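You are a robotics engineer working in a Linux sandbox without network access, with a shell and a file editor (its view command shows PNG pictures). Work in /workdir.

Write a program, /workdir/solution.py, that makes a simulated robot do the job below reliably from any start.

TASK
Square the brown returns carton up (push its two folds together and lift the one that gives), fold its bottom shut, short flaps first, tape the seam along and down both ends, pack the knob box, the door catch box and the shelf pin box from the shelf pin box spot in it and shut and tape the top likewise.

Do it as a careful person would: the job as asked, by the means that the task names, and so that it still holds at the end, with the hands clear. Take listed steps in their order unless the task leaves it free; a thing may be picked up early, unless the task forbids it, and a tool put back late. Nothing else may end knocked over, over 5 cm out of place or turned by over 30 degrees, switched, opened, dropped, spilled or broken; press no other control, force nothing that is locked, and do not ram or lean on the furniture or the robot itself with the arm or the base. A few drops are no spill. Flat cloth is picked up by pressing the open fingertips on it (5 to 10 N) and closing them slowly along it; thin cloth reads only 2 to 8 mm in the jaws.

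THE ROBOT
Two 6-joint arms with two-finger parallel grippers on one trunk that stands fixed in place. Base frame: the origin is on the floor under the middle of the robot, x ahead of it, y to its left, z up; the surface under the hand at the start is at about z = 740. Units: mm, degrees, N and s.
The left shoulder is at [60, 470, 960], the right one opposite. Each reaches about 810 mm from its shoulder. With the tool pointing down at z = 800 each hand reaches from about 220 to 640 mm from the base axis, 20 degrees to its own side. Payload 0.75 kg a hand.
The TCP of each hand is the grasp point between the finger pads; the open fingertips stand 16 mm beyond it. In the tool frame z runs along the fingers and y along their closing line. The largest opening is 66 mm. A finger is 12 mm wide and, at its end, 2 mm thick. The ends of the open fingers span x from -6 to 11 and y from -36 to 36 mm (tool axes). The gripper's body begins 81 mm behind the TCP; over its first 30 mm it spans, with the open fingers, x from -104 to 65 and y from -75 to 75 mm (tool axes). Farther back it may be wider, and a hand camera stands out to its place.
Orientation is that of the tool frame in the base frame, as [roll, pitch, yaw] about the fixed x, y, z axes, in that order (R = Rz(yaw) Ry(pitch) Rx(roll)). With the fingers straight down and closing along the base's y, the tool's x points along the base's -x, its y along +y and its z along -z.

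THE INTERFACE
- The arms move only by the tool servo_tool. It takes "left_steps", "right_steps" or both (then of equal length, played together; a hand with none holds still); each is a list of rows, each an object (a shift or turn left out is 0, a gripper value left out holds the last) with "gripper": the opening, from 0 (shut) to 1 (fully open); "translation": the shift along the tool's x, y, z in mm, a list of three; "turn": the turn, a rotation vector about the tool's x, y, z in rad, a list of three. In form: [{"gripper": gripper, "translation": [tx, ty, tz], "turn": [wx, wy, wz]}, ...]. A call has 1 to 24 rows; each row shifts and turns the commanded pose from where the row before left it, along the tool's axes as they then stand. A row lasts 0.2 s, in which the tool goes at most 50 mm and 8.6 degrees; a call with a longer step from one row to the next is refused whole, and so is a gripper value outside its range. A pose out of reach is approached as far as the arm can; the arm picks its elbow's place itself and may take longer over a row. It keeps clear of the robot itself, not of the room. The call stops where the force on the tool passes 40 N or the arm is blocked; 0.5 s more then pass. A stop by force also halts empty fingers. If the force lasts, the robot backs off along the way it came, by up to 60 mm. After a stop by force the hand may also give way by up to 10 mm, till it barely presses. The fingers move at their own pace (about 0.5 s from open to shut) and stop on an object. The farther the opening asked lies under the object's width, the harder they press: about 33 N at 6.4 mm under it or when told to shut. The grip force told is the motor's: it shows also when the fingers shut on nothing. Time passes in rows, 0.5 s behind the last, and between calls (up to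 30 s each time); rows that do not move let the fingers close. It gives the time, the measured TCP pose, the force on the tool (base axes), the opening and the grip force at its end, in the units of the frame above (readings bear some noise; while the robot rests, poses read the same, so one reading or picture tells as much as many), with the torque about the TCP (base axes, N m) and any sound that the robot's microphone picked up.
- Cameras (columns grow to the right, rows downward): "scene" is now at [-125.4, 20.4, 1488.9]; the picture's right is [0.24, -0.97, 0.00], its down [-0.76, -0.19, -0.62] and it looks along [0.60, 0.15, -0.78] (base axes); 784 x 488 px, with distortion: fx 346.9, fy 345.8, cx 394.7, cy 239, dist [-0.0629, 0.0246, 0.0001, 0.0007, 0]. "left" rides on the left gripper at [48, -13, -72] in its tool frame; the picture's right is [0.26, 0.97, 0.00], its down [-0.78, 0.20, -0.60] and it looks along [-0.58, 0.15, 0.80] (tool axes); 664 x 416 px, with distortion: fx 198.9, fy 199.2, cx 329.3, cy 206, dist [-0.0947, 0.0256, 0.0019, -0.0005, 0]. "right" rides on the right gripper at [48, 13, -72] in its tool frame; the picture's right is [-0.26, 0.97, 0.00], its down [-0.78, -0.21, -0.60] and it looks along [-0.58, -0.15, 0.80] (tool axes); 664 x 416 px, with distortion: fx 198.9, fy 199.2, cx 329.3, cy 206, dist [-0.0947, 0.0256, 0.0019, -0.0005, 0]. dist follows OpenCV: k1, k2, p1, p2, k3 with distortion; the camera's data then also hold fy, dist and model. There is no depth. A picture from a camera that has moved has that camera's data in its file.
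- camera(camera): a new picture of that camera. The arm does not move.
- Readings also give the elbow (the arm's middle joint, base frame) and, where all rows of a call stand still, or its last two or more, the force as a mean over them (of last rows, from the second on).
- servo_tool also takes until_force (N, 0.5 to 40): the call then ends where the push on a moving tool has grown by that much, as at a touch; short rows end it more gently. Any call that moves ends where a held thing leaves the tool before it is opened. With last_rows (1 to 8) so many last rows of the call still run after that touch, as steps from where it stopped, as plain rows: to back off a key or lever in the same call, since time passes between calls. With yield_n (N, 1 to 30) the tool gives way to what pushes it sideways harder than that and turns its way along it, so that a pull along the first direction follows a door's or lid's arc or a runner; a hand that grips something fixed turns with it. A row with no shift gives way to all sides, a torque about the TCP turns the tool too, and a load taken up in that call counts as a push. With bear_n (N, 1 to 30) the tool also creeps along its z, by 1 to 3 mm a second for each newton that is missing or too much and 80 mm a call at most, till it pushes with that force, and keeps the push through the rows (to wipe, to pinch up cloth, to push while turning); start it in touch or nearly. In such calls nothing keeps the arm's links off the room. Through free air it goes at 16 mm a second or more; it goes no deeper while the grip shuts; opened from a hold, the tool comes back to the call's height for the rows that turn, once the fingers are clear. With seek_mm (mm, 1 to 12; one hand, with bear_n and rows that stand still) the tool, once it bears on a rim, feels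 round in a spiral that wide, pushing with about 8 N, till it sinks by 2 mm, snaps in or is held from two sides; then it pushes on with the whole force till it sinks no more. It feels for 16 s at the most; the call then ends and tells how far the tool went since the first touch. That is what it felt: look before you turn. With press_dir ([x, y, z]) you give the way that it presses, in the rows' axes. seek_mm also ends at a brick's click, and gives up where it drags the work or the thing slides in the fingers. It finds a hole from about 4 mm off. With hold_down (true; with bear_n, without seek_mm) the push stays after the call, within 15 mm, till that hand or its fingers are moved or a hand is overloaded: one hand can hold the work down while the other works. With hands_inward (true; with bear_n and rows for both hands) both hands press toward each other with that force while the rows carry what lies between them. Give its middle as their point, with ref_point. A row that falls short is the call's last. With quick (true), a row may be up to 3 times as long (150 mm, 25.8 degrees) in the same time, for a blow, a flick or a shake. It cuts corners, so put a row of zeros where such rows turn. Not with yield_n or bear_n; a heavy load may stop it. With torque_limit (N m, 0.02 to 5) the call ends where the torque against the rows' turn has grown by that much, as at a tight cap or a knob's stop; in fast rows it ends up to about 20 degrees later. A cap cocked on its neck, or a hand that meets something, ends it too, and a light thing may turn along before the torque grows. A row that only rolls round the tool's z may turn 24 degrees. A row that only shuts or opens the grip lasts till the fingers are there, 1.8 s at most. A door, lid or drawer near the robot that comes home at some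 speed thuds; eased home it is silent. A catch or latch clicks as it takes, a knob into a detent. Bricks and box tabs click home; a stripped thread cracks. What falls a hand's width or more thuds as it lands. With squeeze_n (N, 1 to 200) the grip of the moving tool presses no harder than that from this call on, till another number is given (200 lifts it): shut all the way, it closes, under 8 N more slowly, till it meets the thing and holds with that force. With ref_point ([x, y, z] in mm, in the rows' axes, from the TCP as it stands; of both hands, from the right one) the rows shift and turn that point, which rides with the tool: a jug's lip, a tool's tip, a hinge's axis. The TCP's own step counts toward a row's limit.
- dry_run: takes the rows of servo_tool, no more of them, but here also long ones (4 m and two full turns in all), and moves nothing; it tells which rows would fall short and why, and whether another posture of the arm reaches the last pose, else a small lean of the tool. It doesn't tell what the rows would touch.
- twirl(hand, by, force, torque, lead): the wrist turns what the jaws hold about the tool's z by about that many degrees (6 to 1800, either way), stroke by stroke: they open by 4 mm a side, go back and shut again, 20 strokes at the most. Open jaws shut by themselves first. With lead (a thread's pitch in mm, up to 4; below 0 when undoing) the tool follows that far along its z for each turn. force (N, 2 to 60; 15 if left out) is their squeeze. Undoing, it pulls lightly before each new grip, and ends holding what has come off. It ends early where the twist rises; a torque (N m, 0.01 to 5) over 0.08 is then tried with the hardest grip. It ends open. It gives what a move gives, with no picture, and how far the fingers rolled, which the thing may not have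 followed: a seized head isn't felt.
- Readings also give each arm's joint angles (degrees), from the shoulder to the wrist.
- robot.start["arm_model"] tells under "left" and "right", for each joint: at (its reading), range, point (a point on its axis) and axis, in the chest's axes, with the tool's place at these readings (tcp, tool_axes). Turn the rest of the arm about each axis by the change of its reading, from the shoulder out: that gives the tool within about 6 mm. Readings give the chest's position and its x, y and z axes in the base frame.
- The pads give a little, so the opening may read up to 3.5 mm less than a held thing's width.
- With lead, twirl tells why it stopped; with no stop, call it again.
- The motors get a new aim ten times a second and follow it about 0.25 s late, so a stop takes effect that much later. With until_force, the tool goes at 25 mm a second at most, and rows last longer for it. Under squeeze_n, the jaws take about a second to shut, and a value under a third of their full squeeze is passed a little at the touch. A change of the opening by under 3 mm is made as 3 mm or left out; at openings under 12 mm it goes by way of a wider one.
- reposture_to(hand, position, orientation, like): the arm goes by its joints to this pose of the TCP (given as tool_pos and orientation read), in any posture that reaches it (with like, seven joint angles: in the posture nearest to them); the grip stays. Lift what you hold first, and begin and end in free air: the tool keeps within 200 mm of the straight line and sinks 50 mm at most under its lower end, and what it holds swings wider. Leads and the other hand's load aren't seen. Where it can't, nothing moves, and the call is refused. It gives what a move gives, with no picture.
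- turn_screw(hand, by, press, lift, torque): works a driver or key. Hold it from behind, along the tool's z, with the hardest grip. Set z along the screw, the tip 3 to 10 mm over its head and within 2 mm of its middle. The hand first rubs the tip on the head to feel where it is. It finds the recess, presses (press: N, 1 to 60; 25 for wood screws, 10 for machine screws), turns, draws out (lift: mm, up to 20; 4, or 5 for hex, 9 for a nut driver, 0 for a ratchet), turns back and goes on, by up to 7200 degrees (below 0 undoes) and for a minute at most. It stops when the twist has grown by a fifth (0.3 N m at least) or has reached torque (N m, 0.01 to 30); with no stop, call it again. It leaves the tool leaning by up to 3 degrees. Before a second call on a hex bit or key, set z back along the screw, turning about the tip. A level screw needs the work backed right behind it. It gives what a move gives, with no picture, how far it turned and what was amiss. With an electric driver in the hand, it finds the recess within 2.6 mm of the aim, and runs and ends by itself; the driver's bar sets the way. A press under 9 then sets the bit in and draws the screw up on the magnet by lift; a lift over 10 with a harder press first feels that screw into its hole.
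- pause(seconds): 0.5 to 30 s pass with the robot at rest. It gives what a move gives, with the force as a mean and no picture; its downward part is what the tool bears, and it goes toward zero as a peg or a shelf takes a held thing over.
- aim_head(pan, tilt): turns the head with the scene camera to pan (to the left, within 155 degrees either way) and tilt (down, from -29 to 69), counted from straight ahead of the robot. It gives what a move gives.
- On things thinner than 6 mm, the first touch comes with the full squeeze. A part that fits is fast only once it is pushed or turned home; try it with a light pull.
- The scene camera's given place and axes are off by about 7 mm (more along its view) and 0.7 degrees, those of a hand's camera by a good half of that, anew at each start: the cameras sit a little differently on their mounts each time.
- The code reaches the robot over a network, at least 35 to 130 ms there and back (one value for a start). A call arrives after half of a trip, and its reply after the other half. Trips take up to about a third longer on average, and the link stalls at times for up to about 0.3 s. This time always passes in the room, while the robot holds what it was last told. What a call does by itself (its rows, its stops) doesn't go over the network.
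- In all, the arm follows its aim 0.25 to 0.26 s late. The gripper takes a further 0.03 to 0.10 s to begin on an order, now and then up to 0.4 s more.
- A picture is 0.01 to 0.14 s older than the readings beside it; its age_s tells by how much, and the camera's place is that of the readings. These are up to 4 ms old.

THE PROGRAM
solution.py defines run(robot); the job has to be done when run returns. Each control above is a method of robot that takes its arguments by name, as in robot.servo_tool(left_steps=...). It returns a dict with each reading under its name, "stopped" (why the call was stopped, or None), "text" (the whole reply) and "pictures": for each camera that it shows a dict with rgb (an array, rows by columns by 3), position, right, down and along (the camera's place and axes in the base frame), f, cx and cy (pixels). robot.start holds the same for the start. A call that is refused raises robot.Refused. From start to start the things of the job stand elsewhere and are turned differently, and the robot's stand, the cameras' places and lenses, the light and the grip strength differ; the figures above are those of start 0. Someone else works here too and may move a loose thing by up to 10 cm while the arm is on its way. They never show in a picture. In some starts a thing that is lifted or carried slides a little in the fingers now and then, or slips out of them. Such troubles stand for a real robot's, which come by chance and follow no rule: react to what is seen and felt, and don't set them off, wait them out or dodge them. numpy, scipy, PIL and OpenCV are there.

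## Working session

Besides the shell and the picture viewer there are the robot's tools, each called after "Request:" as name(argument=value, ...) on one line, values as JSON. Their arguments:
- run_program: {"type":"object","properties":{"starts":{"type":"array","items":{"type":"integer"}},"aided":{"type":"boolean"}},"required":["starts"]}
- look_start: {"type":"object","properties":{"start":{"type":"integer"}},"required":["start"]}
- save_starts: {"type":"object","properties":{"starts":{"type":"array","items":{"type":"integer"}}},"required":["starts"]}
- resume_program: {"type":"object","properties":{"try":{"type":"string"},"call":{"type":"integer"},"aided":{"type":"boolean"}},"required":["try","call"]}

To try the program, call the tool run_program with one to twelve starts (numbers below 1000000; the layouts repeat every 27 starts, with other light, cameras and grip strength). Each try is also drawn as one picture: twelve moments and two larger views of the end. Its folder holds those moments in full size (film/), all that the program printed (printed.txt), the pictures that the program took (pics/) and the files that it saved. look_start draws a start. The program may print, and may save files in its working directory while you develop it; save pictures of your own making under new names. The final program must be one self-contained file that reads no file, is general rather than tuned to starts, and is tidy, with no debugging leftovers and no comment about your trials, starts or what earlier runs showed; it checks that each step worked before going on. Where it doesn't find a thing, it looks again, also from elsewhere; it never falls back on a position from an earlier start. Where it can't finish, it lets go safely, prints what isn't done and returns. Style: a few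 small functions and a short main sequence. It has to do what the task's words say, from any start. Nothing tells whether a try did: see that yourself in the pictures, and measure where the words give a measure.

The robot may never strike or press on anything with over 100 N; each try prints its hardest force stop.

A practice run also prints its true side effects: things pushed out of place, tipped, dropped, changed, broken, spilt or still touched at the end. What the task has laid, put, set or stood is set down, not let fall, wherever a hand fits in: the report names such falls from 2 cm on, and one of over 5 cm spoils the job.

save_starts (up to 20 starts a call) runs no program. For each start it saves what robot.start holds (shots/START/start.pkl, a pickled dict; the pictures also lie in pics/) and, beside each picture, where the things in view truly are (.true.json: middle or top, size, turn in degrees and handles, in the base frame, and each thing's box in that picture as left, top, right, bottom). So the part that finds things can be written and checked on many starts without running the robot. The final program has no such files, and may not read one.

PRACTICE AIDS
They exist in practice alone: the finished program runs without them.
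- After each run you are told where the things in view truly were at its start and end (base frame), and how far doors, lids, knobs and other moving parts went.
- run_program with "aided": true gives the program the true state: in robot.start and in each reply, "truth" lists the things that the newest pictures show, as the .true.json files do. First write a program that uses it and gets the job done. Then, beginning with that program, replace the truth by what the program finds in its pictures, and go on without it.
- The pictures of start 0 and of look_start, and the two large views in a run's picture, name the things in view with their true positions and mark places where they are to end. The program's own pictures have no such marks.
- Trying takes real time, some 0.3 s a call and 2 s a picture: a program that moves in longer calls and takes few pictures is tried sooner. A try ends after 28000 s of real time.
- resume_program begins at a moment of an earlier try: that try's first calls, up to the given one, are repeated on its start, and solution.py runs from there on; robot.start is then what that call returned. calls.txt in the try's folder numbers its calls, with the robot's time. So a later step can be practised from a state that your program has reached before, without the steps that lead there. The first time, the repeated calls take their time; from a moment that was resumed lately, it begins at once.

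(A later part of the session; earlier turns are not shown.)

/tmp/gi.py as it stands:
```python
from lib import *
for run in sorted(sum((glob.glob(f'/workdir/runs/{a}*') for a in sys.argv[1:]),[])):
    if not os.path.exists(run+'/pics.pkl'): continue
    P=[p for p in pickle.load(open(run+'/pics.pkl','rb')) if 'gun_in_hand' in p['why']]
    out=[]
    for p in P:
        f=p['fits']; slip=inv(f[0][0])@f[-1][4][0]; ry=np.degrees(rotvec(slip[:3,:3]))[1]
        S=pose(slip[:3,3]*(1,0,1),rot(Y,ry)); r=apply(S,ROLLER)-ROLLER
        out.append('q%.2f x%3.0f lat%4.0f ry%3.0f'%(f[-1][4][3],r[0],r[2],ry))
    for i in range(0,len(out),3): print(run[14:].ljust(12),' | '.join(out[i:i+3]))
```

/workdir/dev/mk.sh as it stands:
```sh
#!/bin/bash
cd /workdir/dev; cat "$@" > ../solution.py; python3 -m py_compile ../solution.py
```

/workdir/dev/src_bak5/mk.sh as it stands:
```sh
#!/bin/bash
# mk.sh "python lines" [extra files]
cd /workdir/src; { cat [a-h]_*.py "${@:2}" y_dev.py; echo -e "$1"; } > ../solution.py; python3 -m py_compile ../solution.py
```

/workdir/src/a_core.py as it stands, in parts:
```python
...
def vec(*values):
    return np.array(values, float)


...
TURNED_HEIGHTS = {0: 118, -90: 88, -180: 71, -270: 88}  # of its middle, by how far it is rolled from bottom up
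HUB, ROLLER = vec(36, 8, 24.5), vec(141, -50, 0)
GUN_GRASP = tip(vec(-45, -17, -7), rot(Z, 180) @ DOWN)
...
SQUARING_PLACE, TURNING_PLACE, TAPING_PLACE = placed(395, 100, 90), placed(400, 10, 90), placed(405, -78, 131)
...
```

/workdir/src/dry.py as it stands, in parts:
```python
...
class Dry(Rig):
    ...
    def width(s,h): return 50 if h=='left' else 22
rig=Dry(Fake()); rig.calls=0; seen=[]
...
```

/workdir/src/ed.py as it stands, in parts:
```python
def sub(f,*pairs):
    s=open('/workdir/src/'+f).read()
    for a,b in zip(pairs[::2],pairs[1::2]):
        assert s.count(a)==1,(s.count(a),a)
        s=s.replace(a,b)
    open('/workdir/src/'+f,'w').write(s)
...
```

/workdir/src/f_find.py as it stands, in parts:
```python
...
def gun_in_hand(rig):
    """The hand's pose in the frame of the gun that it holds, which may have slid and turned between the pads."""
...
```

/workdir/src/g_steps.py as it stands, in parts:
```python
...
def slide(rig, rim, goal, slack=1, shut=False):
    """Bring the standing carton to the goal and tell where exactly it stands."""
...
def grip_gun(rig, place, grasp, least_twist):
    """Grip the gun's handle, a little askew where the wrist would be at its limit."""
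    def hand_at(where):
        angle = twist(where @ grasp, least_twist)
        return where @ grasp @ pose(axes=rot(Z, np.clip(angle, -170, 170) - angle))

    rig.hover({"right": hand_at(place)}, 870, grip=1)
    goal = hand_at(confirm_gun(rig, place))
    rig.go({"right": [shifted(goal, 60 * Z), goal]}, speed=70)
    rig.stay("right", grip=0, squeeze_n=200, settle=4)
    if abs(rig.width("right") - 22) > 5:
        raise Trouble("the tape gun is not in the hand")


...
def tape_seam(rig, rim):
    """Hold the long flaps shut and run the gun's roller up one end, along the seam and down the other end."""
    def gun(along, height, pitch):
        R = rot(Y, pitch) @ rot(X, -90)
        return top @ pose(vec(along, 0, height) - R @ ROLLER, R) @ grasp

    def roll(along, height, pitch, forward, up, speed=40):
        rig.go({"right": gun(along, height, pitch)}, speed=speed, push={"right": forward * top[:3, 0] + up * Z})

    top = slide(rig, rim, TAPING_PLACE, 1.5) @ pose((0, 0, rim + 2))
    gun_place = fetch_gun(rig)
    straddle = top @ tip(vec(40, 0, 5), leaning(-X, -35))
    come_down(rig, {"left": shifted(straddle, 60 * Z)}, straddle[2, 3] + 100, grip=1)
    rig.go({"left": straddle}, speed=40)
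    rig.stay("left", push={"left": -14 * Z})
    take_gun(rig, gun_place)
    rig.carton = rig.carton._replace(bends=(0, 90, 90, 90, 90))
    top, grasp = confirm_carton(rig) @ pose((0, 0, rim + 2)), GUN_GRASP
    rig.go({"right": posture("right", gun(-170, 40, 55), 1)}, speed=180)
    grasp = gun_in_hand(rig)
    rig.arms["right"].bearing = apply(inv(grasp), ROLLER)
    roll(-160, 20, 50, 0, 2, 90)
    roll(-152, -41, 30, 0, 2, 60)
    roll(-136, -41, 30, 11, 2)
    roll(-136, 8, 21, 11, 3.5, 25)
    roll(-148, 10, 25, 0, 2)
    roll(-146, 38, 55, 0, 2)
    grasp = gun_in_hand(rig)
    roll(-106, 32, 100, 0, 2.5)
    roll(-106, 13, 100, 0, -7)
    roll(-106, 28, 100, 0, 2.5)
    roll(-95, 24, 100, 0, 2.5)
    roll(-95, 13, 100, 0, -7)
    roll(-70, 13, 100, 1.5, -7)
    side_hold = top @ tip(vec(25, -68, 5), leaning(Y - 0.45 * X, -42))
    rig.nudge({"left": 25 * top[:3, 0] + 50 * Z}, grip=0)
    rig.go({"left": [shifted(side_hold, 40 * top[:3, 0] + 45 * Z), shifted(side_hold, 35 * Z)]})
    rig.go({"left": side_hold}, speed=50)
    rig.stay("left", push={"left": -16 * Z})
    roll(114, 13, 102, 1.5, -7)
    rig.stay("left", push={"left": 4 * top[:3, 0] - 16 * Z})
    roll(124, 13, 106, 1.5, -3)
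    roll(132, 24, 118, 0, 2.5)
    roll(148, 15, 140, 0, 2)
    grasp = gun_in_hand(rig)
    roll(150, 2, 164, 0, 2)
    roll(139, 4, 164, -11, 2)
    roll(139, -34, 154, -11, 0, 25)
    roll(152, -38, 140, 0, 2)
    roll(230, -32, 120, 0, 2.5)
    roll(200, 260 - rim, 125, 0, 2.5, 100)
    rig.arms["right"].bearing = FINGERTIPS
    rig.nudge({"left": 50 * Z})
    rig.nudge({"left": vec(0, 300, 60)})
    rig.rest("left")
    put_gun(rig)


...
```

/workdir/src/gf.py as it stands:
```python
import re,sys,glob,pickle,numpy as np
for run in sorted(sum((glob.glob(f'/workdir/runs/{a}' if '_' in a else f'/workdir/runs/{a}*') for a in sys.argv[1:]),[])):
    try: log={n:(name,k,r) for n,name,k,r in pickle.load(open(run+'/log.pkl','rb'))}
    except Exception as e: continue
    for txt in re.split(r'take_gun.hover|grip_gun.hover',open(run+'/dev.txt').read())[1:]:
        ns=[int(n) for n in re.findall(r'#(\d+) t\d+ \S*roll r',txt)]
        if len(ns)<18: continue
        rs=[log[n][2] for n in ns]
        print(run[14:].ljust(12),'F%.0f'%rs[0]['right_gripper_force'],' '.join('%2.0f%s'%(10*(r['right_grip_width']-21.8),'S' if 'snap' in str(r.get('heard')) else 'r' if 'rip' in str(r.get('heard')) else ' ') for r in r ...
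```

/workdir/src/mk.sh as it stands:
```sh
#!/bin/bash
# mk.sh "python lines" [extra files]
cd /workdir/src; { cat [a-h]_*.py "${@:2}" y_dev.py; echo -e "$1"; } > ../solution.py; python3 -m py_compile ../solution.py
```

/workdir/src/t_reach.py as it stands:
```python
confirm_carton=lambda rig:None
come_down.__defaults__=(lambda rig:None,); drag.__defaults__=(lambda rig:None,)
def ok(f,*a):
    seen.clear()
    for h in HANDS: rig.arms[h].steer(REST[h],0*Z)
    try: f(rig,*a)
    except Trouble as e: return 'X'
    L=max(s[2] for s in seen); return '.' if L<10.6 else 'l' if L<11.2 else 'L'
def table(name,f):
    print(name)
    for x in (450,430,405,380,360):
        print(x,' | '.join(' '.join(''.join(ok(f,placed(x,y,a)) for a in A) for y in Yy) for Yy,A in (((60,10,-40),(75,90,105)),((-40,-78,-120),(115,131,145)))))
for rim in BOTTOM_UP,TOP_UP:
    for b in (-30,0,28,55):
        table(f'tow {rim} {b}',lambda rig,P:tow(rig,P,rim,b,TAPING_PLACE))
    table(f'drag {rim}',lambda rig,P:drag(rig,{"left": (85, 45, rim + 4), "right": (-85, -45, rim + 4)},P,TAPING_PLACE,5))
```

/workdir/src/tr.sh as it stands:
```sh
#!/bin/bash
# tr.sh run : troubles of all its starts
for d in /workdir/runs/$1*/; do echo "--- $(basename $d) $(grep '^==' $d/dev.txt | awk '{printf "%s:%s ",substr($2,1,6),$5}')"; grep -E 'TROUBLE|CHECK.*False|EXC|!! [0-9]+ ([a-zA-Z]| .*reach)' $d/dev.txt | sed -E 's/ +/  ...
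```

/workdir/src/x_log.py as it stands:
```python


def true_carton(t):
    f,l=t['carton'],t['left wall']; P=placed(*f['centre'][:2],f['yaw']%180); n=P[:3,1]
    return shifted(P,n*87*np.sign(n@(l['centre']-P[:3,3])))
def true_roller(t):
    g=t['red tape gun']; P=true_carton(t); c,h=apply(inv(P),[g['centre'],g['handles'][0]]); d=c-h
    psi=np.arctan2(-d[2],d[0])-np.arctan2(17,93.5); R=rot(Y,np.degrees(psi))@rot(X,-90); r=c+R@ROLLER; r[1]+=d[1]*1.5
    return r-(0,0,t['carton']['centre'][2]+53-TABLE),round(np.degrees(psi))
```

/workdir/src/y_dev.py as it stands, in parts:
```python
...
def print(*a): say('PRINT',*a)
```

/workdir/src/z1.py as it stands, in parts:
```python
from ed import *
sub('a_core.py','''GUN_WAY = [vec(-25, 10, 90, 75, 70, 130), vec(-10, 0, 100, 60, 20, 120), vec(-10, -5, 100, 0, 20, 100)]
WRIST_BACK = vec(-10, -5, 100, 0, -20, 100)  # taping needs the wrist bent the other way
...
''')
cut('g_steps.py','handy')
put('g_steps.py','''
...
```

```bash
cd /workdir/src; cat > /tmp/e.py <<'EOF'
from ed import *
sub('a_core.py','HUB, ROLLER = vec(36, 8, 24.5), vec(141, -50, 0)','HUB, ROLLER, HANDLE_WIDTH = vec(36, 8, 24.5), vec(141, -50, 0), 21.8')
sub('g_steps.py','abs(rig.width("right") - 22) > 5','abs(rig.width("right") - HANDLE_WIDTH) > 5')
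sub('g_steps.py','''    top = slide(rig, rim, TAPING_PLACE, 1.5)''','''    def lag():
        """Pressed on an end wall, the gun twists the jaws apart, and its roller sinks by about this much."""
        return min(10 * (rig.width("right") - HANDLE_WIDTH), 35)

    top = slide(rig, rim, TAPING_PLACE, 1.5)''')
sub('g_steps.py','''    roll(-148, 10, 25, 0, 2)
    roll(-146, 38, 55, 0, 2)
    grasp = gun_in_hand(rig)
    roll(-106, 32, 100, 0, 2.5)
    roll(-106, 13, 100, 0, -7)
    roll(-106, 28, 100, 0, 2.5)
    roll(-95, 24, 100, 0, 2.5)
    roll(-95, 13, 100, 0, -7)
    roll(-70, 13, 100, 1.5, -7)
''','''    roll(-136, 8 + lag(), 21, 11, 3.5, 25)
    roll(-148, 10 + lag() / 2, 25, 0, 2)
    roll(-146, 38 + lag() / 2, 55, 0, 2)
    roll(-110, 38, 98, 0, 2.5)
    grasp = gun_in_hand(rig)
    roll(-106, 30, 99, 0, 2.5)
    roll(-106, 13, 99, 0, -7)
    roll(-106, 28, 99, 0, 2.5)
    roll(-95, 24, 97, 0, 2.5)
    roll(-95, 13, 97, 0, -7)
    roll(-70, 13, 94, 1.5, -7)
''')
sub('g_steps.py','roll(114, 13, 102, 1.5, -7)','roll(108, 13, 94, 1.5, -7)')
sub('g_steps.py','roll(124, 13, 106, 1.5, -3)','roll(119, 13, 100, 1.5, -3)')
sub('g_steps.py','''    roll(139, -34, 154, -11, 0, 25)
    roll(152, -38, 140, 0, 2)
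''','''    roll(139, lag() / 2 - 34, 154, -11, 0, 25)
    roll(152, lag() / 2 - 38, 140, 0, 2)
''')
EOF
./py /tmp/e.py; cat > rolls.py <<'EOF'
import re,sys,glob
for run in sorted(sum((glob.glob(f'/workdir/runs/{a}' if '_' in a else f'/workdir/runs/{a}*') for a in sys.argv[1:]),[])):
    for txt in open(run+'/dev.txt').read().split('grip_gun.hover')[1:]:
        r=[[round(float(x)) for x in m.split()] for m in re.findall(r'roller \[(.*)\]',txt)]
        if len(r)>20: print(run[14:],*(str(x).replace(' ','') for x in('far',r[2:5],'dabs',r[9],r[12],'end',r[14:16],'near',r[18:21])))
EOF
./mk.sh "del print"; ./dry.py t_reach.py 2>&1 | tail -30; ./mk.sh "FILM={'roll':24}; LIMIT=2; RESUME=('063_start35','tape1'); STOP='flip'" x_log.py; ./smoke.py | tail -1
```

```text
tow 104 -30
450 ... ... ... | ... ... ...
430 ... ... ... | ... ... ...
405 ... ... ... | ... ... ...
380 ... ... ... | ... ... ...
360 ... ... ... | ... ... ...
tow 104 0
450 ... ... ... | ... ... ...
430 ... ... ... | ... ... ...
405 ... ... ... | ... ... ...
380 ... ... ... | ... ... ...
360 ... ... ... | ... ... ...
tow 104 28
450 ... ... ... | ... ... ...
430 ... ... ... | ... ... ...
405 ... ... ... | ... ... ...
380 ... ... ... | ... ... ...
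360 ... ... ... | ... ... ...
tow 104 55
450 ... ... ... | ... ... ...
430 ... ... ... | ... ... ...
405 ... ... ... | ... ... ...
380 ... ... ... | ... ... ...
360 ... ... ... | ... ... ...
drag 104
450 ... ... ... | ... ... ...
430 ... ... ... | ... ... ...
405 ... ... ... | ... ... ...
380 ... ... ... | ... ... ...
360 ... ... ... | ... ... ...
smoke ok
```

```bash
cd /workdir/src; cp ../solution.py /tmp/sol_keep.py; ./mk.sh "del print"; ./dry.py t_reach.py 2>&1 | grep -A6 -i "^tape"; cp /tmp/sol_keep.py ../solution.py
```

```text
(no output)
```

Request:
resume_program(try="063_start35", call=176, aided=true)

```text
start 35: the program ran to its end; ended at 612 s after 93 calls; force stops 0; side effects: none; picture: runs/064_start35/film.png
truly, at the start (base frame, mm): brown returns carton middle [407.0, -124.0, 742.0], turned -73.0 degrees; knob box middle [339.0, 85.0, 759.0], turned -170.0 degrees; brown returns carton inside top [365.0, -137.0, 828.0], turned -73.0 degrees; door catch box middle [431.0, 99.0, 755.0], turned 89.0 degrees; shelf pin box middle [534.0, 163.0, 757.0], turned -83.0 degrees; brown returns carton left bottom flap middle [311.0, -117.0, 749.0], turned to 0.0 degrees (shut 90.0, open 0.0); brown returns carton front bottom flap middle [318.0, -152.0, 742.0], turned to 0.0 degrees (shut 90.0, open 0.0); brown returns carton left wall middle [397.0, -90.0, 749.0], turned to 2.0 degrees (shut 90.0, open 0.0); brown returns carton left top flap middle [482.0, -64.0, 749.0], turned to 0.0 degrees (shut 90.0, open 0.0); brown returns carton back bottom flap middle [368.0, -314.0, 752.0], turned to 0.0 degrees (shut 90.0, open 0.0); brown returns carton front top flap middle [497.0, -96.0, 742.0], turned to 0.0 degrees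 (shut 90.0, open 0.0); brown returns carton back wall middle [458.0, -286.0, 752.0], turned to 178.0 degrees (shut 90.0, open 0.0); brown returns carton back top flap middle [547.0, -258.0, 752.0], turned to 0.0 degrees (shut 90.0, open 0.0)
truly, at the end (base frame, mm): brown returns carton middle [333.0, -130.0, 876.0], turned -50.0 degrees; knob box middle [371.0, 356.0, 759.0], turned 90.0 degrees; brown returns carton inside top [399.0, -73.0, 921.0], turned -50.0 degrees; door catch box middle [541.0, 358.0, 755.0], turned 90.0 degrees; shelf pin box middle [456.0, 359.0, 757.0], turned -90.0 degrees; red tape gun middle [452.0, -504.0, 769.0], turned 2.0 degrees
truly, parts that move: brown returns carton left bottom flap turns from 90 (shut) to 0 (open) degrees: 0 at the start, 0 to 149.3 on the way, 90.7 at the end; brown returns carton front bottom flap turns from 90 (shut) to 0 (open) degrees: 0 at the start, -1 to 90.3 on the way, 90.2 at the end; brown returns carton left wall turns from 90 (shut) to 0 (open) degrees: 2 at the start, 2 to 135 on the way, 88.4 at the end; brown returns carton left top flap turns from 90 (shut) to 0 (open) degrees: 0 at the start, 0 to 0 on the way, 0 at the end; brown returns carton back bottom flap turns from 90 (shut) to 0 (open) degrees: 0 at the start, 0 to 90.4 on the way, 90.3 at the end; brown returns carton front top flap turns from 90 (shut) to 0 (open) degrees: 0 at the start, -0.1 to 2 on the way, 1.3 at the end; brown returns carton back wall turns from 90 (shut) to 0 (open) degrees: 178 at the start, 45 to 178 on the way, 91.6 at the end; brown returns carton back top flap turns from 90 (shut) to 0 (open) degrees: 0 at the start, -1.1 to 1.1 on the way, -0.2 at the end
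```

```bash
cd /workdir/src; ./tr.sh 064; python3 rolls.py 064; python3 gf.py 064; cp /tmp/gi.py gi.py; ./py gi.py 064; grep -E "roller" ../runs/064_start35/dev.txt | tr -s ' ' | tr '\n' ';'; ./mk.sh "FILM={'roll':24}; LIMIT=2; RESUME=('063_start35','tape2')" x_log.py; cat t_reach.py | head -40
```

```text
--- 064_start35 tape1:176 flip:268 finish: 
tints |32 103 
064_start35 far [[-139,5,-76],[-139,3,-47],[-139,1,-11]] dabs [-115,6,12] [-100,8,12] end [[97,5,12],[107,8,12]] near [[138,6,-8],[134,0,-55],[134,-1,-74]]
064_start35  F21  1   0  17r 32  32r 32  17   0   0   0r  0   0   0   0r  0r  0r  0   0   0  36r 35  36  36S 36 
064_start35  q2.31 x -1 lat  -1 ry  2 | q2.56 x 10 lat  -1 ry  2 | q2.24 x  9 lat   4 ry  0
 roller [-163.6 2.7 13.2] 50; roller [-157.1 3.2 -48.1] 30; roller [-139. 4.8 -75.5] 37; roller [-139.2 2.9 -47.3] 34; roller [-139.3 1.2 -11.4] 34; roller [-166.4 2.6 -19.7] 38; roller [-170.2 1.3 22.3] 63; roller [-119.4 4.4 21.1] 99; roller [-114.6 3.7 24.6] 100; roller [-114.7 5.9 12.5] 100; roller [-110.1 7.7 21.9] 99; roller [-100.3 5.7 20.9] 97; roller [-100.5 7.8 11.8] 97; roller [-76.4 6.7 12.7] 94; roller [97.3 5.2 12.5] 95; roller [106.7 8.2 12.1] 101; roller [122.8 8.6 17.2] 118; roller [138.5 10.2 4.6] 140; roller [137.7 6.2 -8.1] 165; roller [133.7 -0.1 -55.2] 153; roller [133.6 -0.6 -74.3] 143; roller [173.6 0.9 -68. ] 128; roller [263.7 1.6 -57.5] 107; roller [234.7 3.9 40.7] 113;confirm_carton=lambda rig:None
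come_down.__defaults__=(lambda rig:None,); drag.__defaults__=(lambda rig:None,)
def ok(f,*a):
    seen.clear()
    for h in HANDS: rig.arms[h].steer(REST[h],0*Z)
    try: f(rig,*a)
    except Trouble as e: return 'X'
    L=max(s[2] for s in seen); return '.' if L<10.6 else 'l' if L<11.2 else 'L'
def table(name,f):
    print(name)
    for x in (450,430,405,380,360):
        print(x,' | '.join(' '.join(''.join(ok(f,placed(x,y,a)) for a in A) for y in Yy) for Yy,A in (((60,10,-40),(75,90,105)),((-40,-78,-120),(115,131,145)))))
for rim in BOTTOM_UP,TOP_UP:
    for b in (-30,0,28,55):
        table(f'tow {rim} {b}',lambda rig,P:tow(rig,P,rim,b,TAPING_PLACE))
    table(f'drag {rim}',lambda rig,P:drag(rig,{"left": (85, 45, rim + 4), "right": (-85, -45, rim + 4)},P,TAPING_PLACE,5))
```

Request:
resume_program(try="063_start35", call=640, aided=true)

```text
start 35: the program ran to its end; ended at 1610 s after 47 calls; force stops 2, the hardest at 57 N; side effects: none; picture: runs/065_start35/film.png
truly, at the start (base frame, mm): brown returns carton middle [407.0, -124.0, 742.0], turned -73.0 degrees; knob box middle [339.0, 85.0, 759.0], turned -170.0 degrees; brown returns carton inside top [365.0, -137.0, 828.0], turned -73.0 degrees; door catch box middle [431.0, 99.0, 755.0], turned 89.0 degrees; shelf pin box middle [534.0, 163.0, 757.0], turned -83.0 degrees; brown returns carton left bottom flap middle [311.0, -117.0, 749.0], turned to 0.0 degrees (shut 90.0, open 0.0); brown returns carton front bottom flap middle [318.0, -152.0, 742.0], turned to 0.0 degrees (shut 90.0, open 0.0); brown returns carton left wall middle [397.0, -90.0, 749.0], turned to 2.0 degrees (shut 90.0, open 0.0); brown returns carton left top flap middle [482.0, -64.0, 749.0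], turned to 0.0 degrees (shut 90.0, open 0.0); brown returns carton back bottom flap middle [368.0, -314.0, 752.0], turned to 0.0 degrees (shut 90.0, open 0.0); brown returns carton front top flap middle [497.0, -96.0, 742.0], turned to 0.0 degrees (shut 90.0, open 0.0); brown returns carton back wall middle [458.0, -286.0, 752.0], turned to 178.0 degrees (shut 90.0, open 0.0); brown returns carton back top flap middle [547.0, -258.0, 752.0], turned to 0.0 degrees (shut 90.0, open 0.0)
truly, at the end (base frame, mm): knob box middle [367.0, 344.0, 759.0], turned 91.0 degrees; door catch box middle [541.0, 358.0, 755.0], turned 90.0 degrees; shelf pin box middle [456.0, 359.0, 757.0], turned -90.0 degrees; red tape gun middle [539.0, -481.0, 769.0], turned 8.0 degrees; brown returns carton back top flap middle [349.0, 64.0, 915.0], turned to 0.4 degrees (shut 90.0, open 0.0)
truly, parts that move: brown returns carton left bottom flap turns from 90 (shut) to 0 (open) degrees: 0 at the start, 0 to 90.8 on the way, 90 at the end; brown returns carton front bottom flap turns from 90 (shut) to 0 (open) degrees: 0 at the start, 0 to 90.3 on the way, 90.2 at the end; brown returns carton left wall turns from 90 (shut) to 0 (open) degrees: 2 at the start, 2 to 88.5 on the way, 88.1 at the end; brown returns carton left top flap turns from 90 (shut) to 0 (open) degrees: 0 at the start, 0 to 0 on the way, 0 at the end; brown returns carton back bottom flap turns from 90 (shut) to 0 (open) degrees: 0 at the start, 0 to 90.3 on the way, 90.2 at the end; brown returns carton front top flap turns from 90 (shut) to 0 (open) degrees: 0 at the start, -3.2 to 4.9 on the way, 1 at the end; brown returns carton back wall turns from 90 (shut) to 0 (open) degrees: 178 at the start, 91.5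 to 178 on the way, 91.9 at the end; brown returns carton back top flap turns from 90 (shut) to 0 (open) degrees: 0 at the start, -6 to 14.5 on the way, 0.4 at the end
```

```bash
cd /workdir/src; rm -rf /workdir/dev/src_bak6; cp -r /workdir/src /workdir/dev/src_bak6; ./mk.sh "FILM={'roll':24}; LIMIT=4" x_log.py; ./smoke.py | tail -1
```

```text
smoke ok
```

Request:
run_program(starts=[35,36,38,39,40,41,42,43], aided=true)

```text
start 35: the program ran to its end; ended at 290 s after 136 calls; force stops 0; side effects: door catch box was let fall 3 cm into its place; picture: runs/066_start35/film.png
truly, at the start (base frame, mm): brown returns carton middle [407.0, -124.0, 742.0], turned -73.0 degrees; knob box middle [339.0, 85.0, 759.0], turned -170.0 degrees; brown returns carton inside top [365.0, -137.0, 828.0], turned -73.0 degrees; door catch box middle [431.0, 99.0, 755.0], turned 89.0 degrees; shelf pin box middle [534.0, 163.0, 757.0], turned -83.0 degrees; brown returns carton left bottom flap middle [311.0, -117.0, 749.0], turned to 0.0 degrees (shut 90.0, open 0.0); brown returns carton front bottom flap middle [318.0, -152.0, 742.0], turned to 0.0 degrees (shut 90.0, open 0.0); brown returns carton left wall middle [397.0, -90.0, 749.0], turned to 2.0 degrees (shut 90.0, open 0.0); brown returns carton left top flap middle [482.0, -64.0, 749.0], turned to 0.0 degrees (shut 90.0, open 0.0); brown returns carton back bottom flap middle [368.0, -314.0, 752.0], turned to 0.0 degrees (shut 90.0, open 0.0); brown returns carton front top flap middle [497.0, -96.0, 742.0], turned to 0.0 degrees (shut 90.0, open 0.0); brown returns carton back wall middle [458.0, -286.0, 752.0], turned to 178.0 degrees (shut 90.0, open 0.0); brown returns carton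 back top flap middle [547.0, -258.0, 752.0], turned to 0.0 degrees (shut 90.0, open 0.0)
truly, at the end (base frame, mm): brown returns carton middle [407.0, -124.0, 742.0], turned -73.0 degrees; knob box middle [371.0, 358.0, 759.0], turned 90.0 degrees; brown returns carton inside top [365.0, -137.0, 828.0], turned -73.0 degrees; door catch box middle [493.0, 237.0, 773.0], turned 87.0 degrees; shelf pin box middle [534.0, 163.0, 757.0], turned -83.0 degrees; red tape gun middle [440.0, -510.0, 769.0], turned -2.0 degrees; brown returns carton right bottom flap middle [382.0, -346.0, 745.0], turned to -0.0 degrees (shut 90.0, open 0.0); brown returns carton back bottom flap middle [368.0, -314.0, 752.0], turned to 0.0 degrees (shut 90.0, open 0.0)
truly, parts that move: brown returns carton left bottom flap turns from 90 (shut) to 0 (open) degrees: 0 at the start, 0 to 0 on the way, 0 at the end; brown returns carton front bottom flap turns from 90 (shut) to 0 (open) degrees: 0 at the start, 0 to 0 on the way, 0 at the end; brown returns carton left wall turns from 90 (shut) to 0 (open) degrees: 2 at the start, 2 to 2 on the way, 2 at the end; brown returns carton left top flap turns from 90 (shut) to 0 (open) degrees: 0 at the start, 0 to 0 on the way, 0 at the end; brown returns carton back bottom flap turns from 90 (shut) to 0 (open) degrees: 0 at the start, 0 to 0 on the way, 0 at the end; brown returns carton front top flap turns from 90 (shut) to 0 (open) degrees: 0 at the start, 0 to 0 on the way, 0 at the end; brown returns carton back wall turns from 90 (shut) to 0 (open) degrees: 178 at the start, 178 to 178 on the way, 178 at the end; brown returns carton back top flap turns from 90 (shut) to 0 (open) degrees: 0 at the start, 0 to 0 on the way, 0 at the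 end

start 36: the program ran to its end; ended at 1355 s after 499 calls; force stops 0; side effects: none; picture: runs/066_start36/film.png
truly, at the start (base frame, mm): brown returns carton middle [460.0, -105.0, 742.0], turned -90.0 degrees; knob box middle [350.0, 120.0, 759.0], turned -84.0 degrees; brown returns carton inside top [415.0, -105.0, 828.0], turned -90.0 degrees; door catch box middle [450.0, 185.0, 755.0], turned -39.0 degrees; shelf pin box middle [570.0, 120.0, 757.0], turned -81.0 degrees; brown returns carton left bottom flap middle [370.0, -70.0, 749.0], turned to 0.0 degrees (shut 90.0, open 0.0); brown returns carton front bottom flap middle [366.0, -105.0, 742.0], turned to 0.0 degrees (shut 90.0, open 0.0); brown returns carton left wall middle [460.0, -70.0, 749.0], turned to 2.0 degrees (shut 90.0, open 0.0); brown returns carton back bottom flap middle [366.0, -275.0, 752.0], turned to 0.0 degrees (shut 90.0, open 0.0); brown returns carton back wall middle [460.0, -275.0, 752.0], turned to 178.0 degrees (shut 90.0, open 0.0); brown returns carton left top flap middle [550.0, -70.0, 749.0], turned to 0.0 degrees (shut 90.0, open 0.0); brown returns carton front top flap middle [554.0, -105.0, 742.0], turned to 0.0 degrees (shut 90.0, open 0.0); brown returns carton back top flap middle [554.0, -275.0, 752.0], turned to 0.0 degrees (shut 90.0, open 0.0)
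truly, at the end (base frame, mm): brown returns carton middle [470.0, -24.0, 792.0], turned -50.0 degrees; knob box middle [435.0, -59.0, 766.0], turned -53.0 degrees; brown returns carton inside top [403.0, -80.0, 748.0], turned -50.0 degrees; door catch box middle [379.0, -109.0, 762.0], turned -49.0 degrees; shelf pin box middle [422.0, -70.0, 802.0], turned 40.0 degrees; red tape gun middle [468.0, -547.0, 769.0], turned 13.0 degrees
truly, parts that move: brown returns carton left bottom flap turns from 90 (shut) to 0 (open) degrees: 0 at the start, 0 to 149.9 on the way, 89.7 at the end; brown returns carton front bottom flap turns from 90 (shut) to 0 (open) degrees: 0 at the start, -0.6 to 90.3 on the way, 90 at the end; brown returns carton left wall turns from 90 (shut) to 0 (open) degrees: 2 at the start, 2 to 135 on the way, 88.1 at the end; brown returns carton back bottom flap turns from 90 (shut) to 0 (open) degrees: 0 at the start, 0 to 90.4 on the way, 90 at the end; brown returns carton back wall turns from 90 (shut) to 0 (open) degrees: 178 at the start, 45 to 178 on the way, 91.9 at the end; brown returns carton left top flap turns from 90 (shut) to 0 (open) degrees: 0 at the start, 0 to 150 on the way, 91.3 at the end; brown returns carton front top flap turns from 90 (shut) to 0 (open) degrees: 0 at the start, -57.4 to 90.3 on the way, 90.3 at the end; brown returns carton back top flap turns from 90 (shut) to 0 (open) degrees: 0 at the start, -60.8 to 90.3 on the way, 90.3 at the end

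start 38: the program ran to its end; ended at 1339 s after 490 calls; force stops 0; side effects: none; picture: runs/066_start38/film.png
truly, at the start (base frame, mm): knob box middle [344.0, 145.0, 759.0], turned -151.0 degrees; brown returns carton inside top [396.0, -139.0, 828.0], turned -95.0 degrees; door catch box middle [466.0, 154.0, 755.0], turned 107.0 degrees; shelf pin box middle [571.0, 124.0, 757.0], turned -115.0 degrees; brown returns carton back bottom flap middle [334.0, -305.0, 752.0], turned to 0.0 degrees (shut 90.0, open 0.0); brown returns carton front bottom flap middle [347.0, -136.0, 742.0], turned to 0.0 degrees (shut 90.0, open 0.0); brown returns carton left bottom flap middle [354.0, -101.0, 749.0], turned to 0.0 degrees (shut 90.0, open 0.0); brown returns carton back wall middle [427.0, -312.0, 752.0], turned to 178.0 degrees (shut 90.0, open 0.0); brown returns carton left wall middle [444.0, -108.0, 749.0], turned to 2.0 degrees (shut 90.0, open 0.0); brown returns carton back top flap middle [521.0, -320.0, 752.0], turned to 0.0 degrees (shut 90.0, open 0.0); brown returns carton front top flap middle [534.0, -150.0, 742.0], turned to 0.0 degrees (shut 90.0, open 0.0); brown returns carton left top flap middle [533.0, -115.0, 749.0], turned to 0.0 degrees (shut 90.0, open 0.0); red tape gun middle [490.0, -526.0, 769.0], turned 24.0 degrees
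truly, at the end (base frame, mm): brown returns carton middle [476.0, -20.0, 792.0], turned -49.0 degrees; knob box middle [439.0, -54.0, 766.0], turned 129.0 degrees; brown returns carton inside top [410.0, -77.0, 748.0], turned -49.0 degrees; door catch box middle [381.0, -102.0, 762.0], turned 130.0 degrees; shelf pin box middle [427.0, -63.0, 802.0], turned -139.0 degrees; red tape gun middle [497.0, -520.0, 769.0], turned 27.0 degrees
truly, parts that move: brown returns carton back bottom flap turns from 90 (shut) to 0 (open) degrees: 0 at the start, 0 to 90.4 on the way, 90 at the end; brown returns carton front bottom flap turns from 90 (shut) to 0 (open) degrees: 0 at the start, -1.2 to 90.3 on the way, 90 at the end; brown returns carton left bottom flap turns from 90 (shut) to 0 (open) degrees: 0 at the start, 0 to 149.6 on the way, 89.7 at the end; brown returns carton back wall turns from 90 (shut) to 0 (open) degrees: 178 at the start, 45 to 178 on the way, 91.5 at the end; brown returns carton left wall turns from 90 (shut) to 0 (open) degrees: 2 at the start, 2 to 135 on the way, 88.5 at the end; brown returns carton back top flap turns from 90 (shut) to 0 (open) degrees: 0 at the start, -57.4 to 90.3 on the way, 90.3 at the end; brown returns carton front top flap turns from 90 (shut) to 0 (open) degrees: 0 at the start, -58.1 to 90.4 on the way, 90.3 at the end; brown returns carton left top flap turns from 90 (shut) to 0 (open) degrees: 0 at the start, 0 to 149.6 on the way, 91.4 at the end

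start 39: the program ran to its end; ended at 1309 s after 489 calls; force stops 0; side effects: none; picture: runs/066_start39/film.png
truly, at the start (base frame, mm): knob box middle [369.0, 119.0, 759.0], turned -108.0 degrees; brown returns carton inside top [465.0, -126.0, 828.0], turned -91.0 degrees; door catch box middle [542.0, 178.0, 755.0], turned 82.0 degrees; shelf pin box middle [648.0, 104.0, 757.0], turned -84.0 degrees; brown returns carton left bottom flap middle [420.0, -90.0, 749.0], turned to 0.0 degrees (shut 90.0, open 0.0); brown returns carton front bottom flap middle [416.0, -125.0, 742.0], turned to 0.0 degrees (shut 90.0, open 0.0); brown returns carton back bottom flap middle [412.0, -295.0, 752.0], turned to 0.0 degrees (shut 90.0, open 0.0); brown returns carton left wall middle [510.0, -92.0, 749.0], turned to 2.0 degrees (shut 90.0, open 0.0); brown returns carton right bottom flap middle [416.0, -330.0, 745.0], turned to -0.0 degrees (shut 90.0, open 0.0); brown returns carton back wall middle [506.0, -297.0, 752.0], turned to 178.0 degrees (shut 90.0, open 0.0); brown returns carton left top flap middle [600.0, -94.0, 749.0], turned to 0.0 degrees (shut 90.0, open 0.0); brown returns carton front top flap middle [603.0, -129.0, 742.0], turned to 0.0 degrees (shut 90.0, open 0.0); brown returns carton back top flap middle [600.0, -299.0, 752.0], turned to 0.0 degrees (shut 90.0, open 0.0)
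truly, at the end (base frame, mm): brown returns carton middle [471.0, -19.0, 792.0], turned -49.0 degrees; knob box middle [435.0, -52.0, 766.0], turned -53.0 degrees; brown returns carton inside top [405.0, -75.0, 748.0], turned -49.0 degrees; door catch box middle [377.0, -101.0, 762.0], turned 129.0 degrees; shelf pin box middle [420.0, -60.0, 802.0], turned 40.0 degrees; red tape gun middle [509.0, -491.0, 769.0], turned 32.0 degrees
truly, parts that move: brown returns carton left bottom flap turns from 90 (shut) to 0 (open) degrees: 0 at the start, 0 to 149.4 on the way, 89.7 at the end; brown returns carton front bottom flap turns from 90 (shut) to 0 (open) degrees: 0 at the start, 0 to 90.3 on the way, 90 at the end; brown returns carton back bottom flap turns from 90 (shut) to 0 (open) degrees: 0 at the start, 0 to 90.4 on the way, 90 at the end; brown returns carton left wall turns from 90 (shut) to 0 (open) degrees: 2 at the start, 2 to 135 on the way, 88.6 at the end; brown returns carton right bottom flap turns from 90 (shut) to 0 (open) degrees: -0 at the start, -0 to 149.6 on the way, 89.7 at the end; brown returns carton back wall turns from 90 (shut) to 0 (open) degrees: 178 at the start, 45 to 178 on the way, 91.4 at the end; brown returns carton left top flap turns from 90 (shut) to 0 (open) degrees: 0 at the start, 0 to 149.4 on the way, 91.4 at the end; brown returns carton front top flap turns from 90 (shut) to 0 (open) degrees: 0 at the start, -56.2 to 90.4 on the way, 90.3 at the end

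start 40: the program ran to its end; ended at 1442 s after 535 calls; force stops 0; side effects: none; picture: runs/066_start40/film.png
truly, at the start (base frame, mm): brown returns carton middle [457.0, -66.0, 742.0], turned -79.0 degrees; knob box middle [349.0, 160.0, 759.0], turned 163.0 degrees; brown returns carton inside top [413.0, -74.0, 828.0], turned -79.0 degrees; door catch box middle [478.0, 165.0, 755.0], turned 88.0 degrees; shelf pin box middle [585.0, 170.0, 757.0], turned -103.0 degrees; brown returns carton front bottom flap middle [365.0, -84.0, 742.0], turned to 0.0 degrees (shut 90.0, open 0.0); brown returns carton left bottom flap middle [362.0, -49.0, 749.0], turned to 0.0 degrees (shut 90.0, open 0.0); brown returns carton back bottom flap middle [397.0, -251.0, 752.0], turned to 0.0 degrees (shut 90.0, open 0.0); brown returns carton left wall middle [450.0, -32.0, 749.0], turned to 2.0 degrees (shut 90.0, open 0.0); brown returns carton back wall middle [489.0, -233.0, 752.0], turned to 178.0 degrees (shut 90.0, open 0.0); brown returns carton left top flap middle [538.0, -14.0, 749.0], turned to 0.0 degrees (shut 90.0, open 0.0); brown returns carton front top flap middle [549.0, -48.0, 742.0], turned to 0.0 degrees (shut 90.0, open 0.0); brown returns carton back top flap middle [581.0, -215.0, 752.0], turned to 0.0 degrees (shut 90.0, open 0.0); red tape gun middle [492.0, -448.0, 769.0], turned 27.0 degrees
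truly, at the end (base frame, mm): brown returns carton middle [471.0, -27.0, 792.0], turned -50.0 degrees; knob box middle [434.0, -61.0, 766.0], turned 128.0 degrees; brown returns carton inside top [404.0, -82.0, 748.0], turned -50.0 degrees; door catch box middle [374.0, -105.0, 762.0], turned 129.0 degrees; shelf pin box middle [421.0, -70.0, 802.0], turned 39.0 degrees; red tape gun middle [501.0, -437.0, 769.0], turned 30.0 degrees
truly, parts that move: brown returns carton front bottom flap turns from 90 (shut) to 0 (open) degrees: 0 at the start, 0 to 90.3 on the way, 90 at the end; brown returns carton left bottom flap turns from 90 (shut) to 0 (open) degrees: 0 at the start, 0 to 149.8 on the way, 89.7 at the end; brown returns carton back bottom flap turns from 90 (shut) to 0 (open) degrees: 0 at the start, 0 to 90.4 on the way, 90 at the end; brown returns carton left wall turns from 90 (shut) to 0 (open) degrees: 2 at the start, 2 to 135 on the way, 88 at the end; brown returns carton back wall turns from 90 (shut) to 0 (open) degrees: 178 at the start, 45 to 178 on the way, 92 at the end; brown returns carton left top flap turns from 90 (shut) to 0 (open) degrees: 0 at the start, 0 to 149.8 on the way, 91.2 at the end; brown returns carton front top flap turns from 90 (shut) to 0 (open) degrees: 0 at the start, -55.9 to 90.4 on the way, 90.3 at the end; brown returns carton back top flap turns from 90 (shut) to 0 (open) degrees: 0 at the start, -61.4 to 90.3 on the way, 90.3 at the end

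start 41: the program ran to its end; ended at 1402 s after 520 calls; force stops 0; side effects: none; picture: runs/066_start41/film.png
truly, at the start (base frame, mm): brown returns carton middle [410.0, -105.0, 742.0], turned -90.0 degrees; knob box middle [293.0, 165.0, 759.0], turned -70.0 degrees; brown returns carton inside top [365.0, -105.0, 828.0], turned -90.0 degrees; door catch box middle [382.0, 142.0, 755.0], turned 76.0 degrees; shelf pin box middle [520.0, 120.0, 757.0], turned -81.0 degrees; brown returns carton left bottom flap middle [320.0, -70.0, 749.0], turned to 0.0 degrees (shut 90.0, open 0.0); brown returns carton front bottom flap middle [316.0, -105.0, 742.0], turned to 0.0 degrees (shut 90.0, open 0.0); brown returns carton left wall middle [410.0, -70.0, 749.0], turned to 2.0 degrees (shut 90.0, open 0.0); brown returns carton back bottom flap middle [316.0, -275.0, 752.0], turned to 0.0 degrees (shut 90.0, open 0.0); brown returns carton back wall middle [410.0, -275.0, 752.0], turned to 178.0 degrees (shut 90.0, open 0.0); brown returns carton left top flap middle [500.0, -70.0, 749.0], turned to 0.0 degrees (shut 90.0, open 0.0); brown returns carton front top flap middle [504.0, -105.0, 742.0], turned to 0.0 degrees (shut 90.0, open 0.0); brown returns carton back top flap middle [504.0, -275.0, 752.0], turned to 0.0 degrees (shut 90.0, open 0.0)
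truly, at the end (base frame, mm): brown returns carton middle [471.0, -15.0, 792.0], turned -49.0 degrees; knob box middle [433.0, -56.0, 766.0], turned -50.0 degrees; brown returns carton inside top [405.0, -73.0, 748.0], turned -49.0 degrees; door catch box middle [382.0, -108.0, 762.0], turned 131.0 degrees; shelf pin box middle [423.0, -61.0, 802.0], turned 41.0 degrees; red tape gun middle [437.0, -546.0, 769.0], turned 13.0 degrees
truly, parts that move: brown returns carton left bottom flap turns from 90 (shut) to 0 (open) degrees: 0 at the start, 0 to 149.9 on the way, 89.7 at the end; brown returns carton front bottom flap turns from 90 (shut) to 0 (open) degrees: 0 at the start, 0 to 90.3 on the way, 90 at the end; brown returns carton left wall turns from 90 (shut) to 0 (open) degrees: 2 at the start, 2 to 135 on the way, 88.2 at the end; brown returns carton back bottom flap turns from 90 (shut) to 0 (open) degrees: 0 at the start, 0 to 90.4 on the way, 90 at the end; brown returns carton back wall turns from 90 (shut) to 0 (open) degrees: 178 at the start, 45 to 178 on the way, 91.8 at the end; brown returns carton left top flap turns from 90 (shut) to 0 (open) degrees: 0 at the start, 0 to 149.9 on the way, 91.8 at the end; brown returns carton front top flap turns from 90 (shut) to 0 (open) degrees: 0 at the start, -57.6 to 90.4 on the way, 90.3 at the end; brown returns carton back top flap turns from 90 (shut) to 0 (open) degrees: 0 at the start, -62.5 to 90.3 on the way, 90.2 at the end

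start 42: the program ran to its end; ended at 1335 s after 497 calls; force stops 0; side effects: none; picture: runs/066_start42/film.png
truly, at the start (base frame, mm): knob box middle [396.0, 165.0, 759.0], turned -78.0 degrees; brown returns carton inside top [418.0, -78.0, 828.0], turned -81.0 degrees; door catch box middle [519.0, 165.0, 755.0], turned -113.0 degrees; shelf pin box middle [617.0, 92.0, 757.0], turned -57.0 degrees; brown returns carton left bottom flap middle [368.0, -51.0, 749.0], turned to 0.0 degrees (shut 90.0, open 0.0); brown returns carton front bottom flap middle [370.0, -86.0, 742.0], turned to 0.0 degrees (shut 90.0, open 0.0); brown returns carton left wall middle [457.0, -36.0, 749.0], turned to 2.0 degrees (shut 90.0, open 0.0); brown returns carton back bottom flap middle [397.0, -254.0, 752.0], turned to 0.0 degrees (shut 90.0, open 0.0); brown returns carton back wall middle [490.0, -239.0, 752.0], turned to 178.0 degrees (shut 90.0, open 0.0); brown returns carton left top flap middle [546.0, -22.0, 749.0], turned to 0.0 degrees (shut 90.0, open 0.0); brown returns carton front top flap middle [555.0, -56.0, 742.0], turned to 0.0 degrees (shut 90.0, open 0.0)
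truly, at the end (base frame, mm): brown returns carton middle [470.0, -19.0, 792.0], turned -50.0 degrees; knob box middle [435.0, -54.0, 766.0], turned -52.0 degrees; brown returns carton inside top [403.0, -75.0, 748.0], turned -50.0 degrees; door catch box middle [375.0, -99.0, 762.0], turned -51.0 degrees; shelf pin box middle [423.0, -60.0, 802.0], turned 41.0 degrees; red tape gun middle [556.0, -578.0, 769.0], turned 19.0 degrees
truly, parts that move: brown returns carton left bottom flap turns from 90 (shut) to 0 (open) degrees: 0 at the start, 0 to 149.8 on the way, 89.7 at the end; brown returns carton front bottom flap turns from 90 (shut) to 0 (open) degrees: 0 at the start, 0 to 90.3 on the way, 90 at the end; brown returns carton left wall turns from 90 (shut) to 0 (open) degrees: 2 at the start, 2 to 135 on the way, 88.3 at the end; brown returns carton back bottom flap turns from 90 (shut) to 0 (open) degrees: 0 at the start, 0 to 90.4 on the way, 90 at the end; brown returns carton back wall turns from 90 (shut) to 0 (open) degrees: 178 at the start, 45 to 178 on the way, 91.7 at the end; brown returns carton left top flap turns from 90 (shut) to 0 (open) degrees: 0 at the start, -0.2 to 149.6 on the way, 91 at the end; brown returns carton front top flap turns from 90 (shut) to 0 (open) degrees: 0 at the start, -58.5 to 90.3 on the way, 90.3 at the end; brown returns carton back top flap turns from 90 (shut) to 0 (open) degrees: 0 at the start, -62.4 to 90.3 on the way, 90.2 at the end

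start 43: the program ran to its end; ended at 1428 s after 529 calls; force stops 0; side effects: none; picture: runs/066_start43/film.png
truly, at the start (base frame, mm): knob box middle [342.0, 197.0, 759.0], turned 122.0 degrees; brown returns carton inside top [415.0, -55.0, 828.0], turned -90.0 degrees; door catch box middle [446.0, 149.0, 755.0], turned -100.0 degrees; shelf pin box middle [570.0, 170.0, 757.0], turned -81.0 degrees; brown returns carton front bottom flap middle [366.0, -55.0, 742.0], turned to 0.0 degrees (shut 90.0, open 0.0); brown returns carton left bottom flap middle [370.0, -20.0, 749.0], turned to 0.0 degrees (shut 90.0, open 0.0); brown returns carton back bottom flap middle [366.0, -225.0, 752.0], turned to 0.0 degrees (shut 90.0, open 0.0); brown returns carton left wall middle [460.0, -20.0, 749.0], turned to 2.0 degrees (shut 90.0, open 0.0); brown returns carton back wall middle [460.0, -225.0, 752.0], turned to 178.0 degrees (shut 90.0, open 0.0); brown returns carton front top flap middle [554.0, -55.0, 742.0], turned to 0.0 degrees (shut 90.0, open 0.0); brown returns carton left top flap middle [550.0, -20.0, 749.0], turned to 0.0 degrees (shut 90.0, open 0.0); brown returns carton back top flap middle [554.0, -225.0, 752.0], turned to 0.0 degrees (shut 90.0, open 0.0)
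truly, at the end (base frame, mm): brown returns carton middle [471.0, -24.0, 792.0], turned -51.0 degrees; knob box middle [433.0, -64.0, 765.0], turned 129.0 degrees; brown returns carton inside top [403.0, -79.0, 748.0], turned -51.0 degrees; door catch box middle [379.0, -108.0, 762.0], turned -51.0 degrees; shelf pin box middle [426.0, -67.0, 800.0], turned 37.0 degrees; red tape gun middle [476.0, -498.0, 769.0], turned 12.0 degrees
truly, parts that move: brown returns carton front bottom flap turns from 90 (shut) to 0 (open) degrees: 0 at the start, 0 to 90.3 on the way, 90 at the end; brown returns carton left bottom flap turns from 90 (shut) to 0 (open) degrees: 0 at the start, 0 to 150 on the way, 89.7 at the end; brown returns carton back bottom flap turns from 90 (shut) to 0 (open) degrees: 0 at the start, 0 to 90.4 on the way, 90 at the end; brown returns carton left wall turns from 90 (shut) to 0 (open) degrees: 2 at the start, 2 to 135 on the way, 88.6 at the end; brown returns carton back wall turns from 90 (shut) to 0 (open) degrees: 178 at the start, 45 to 178 on the way, 91.4 at the end; brown returns carton front top flap turns from 90 (shut) to 0 (open) degrees: 0 at the start, -54.7 to 90.4 on the way, 90.3 at the end; brown returns carton left top flap turns from 90 (shut) to 0 (open) degrees: 0 at the start, 0 to 150.3 on the way, 91.9 at the end; brown returns carton back top flap turns from 90 (shut) to 0 (open) degrees: 0 at the start, -59.8 to 90.3 on the way, 90.2 at the end
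```

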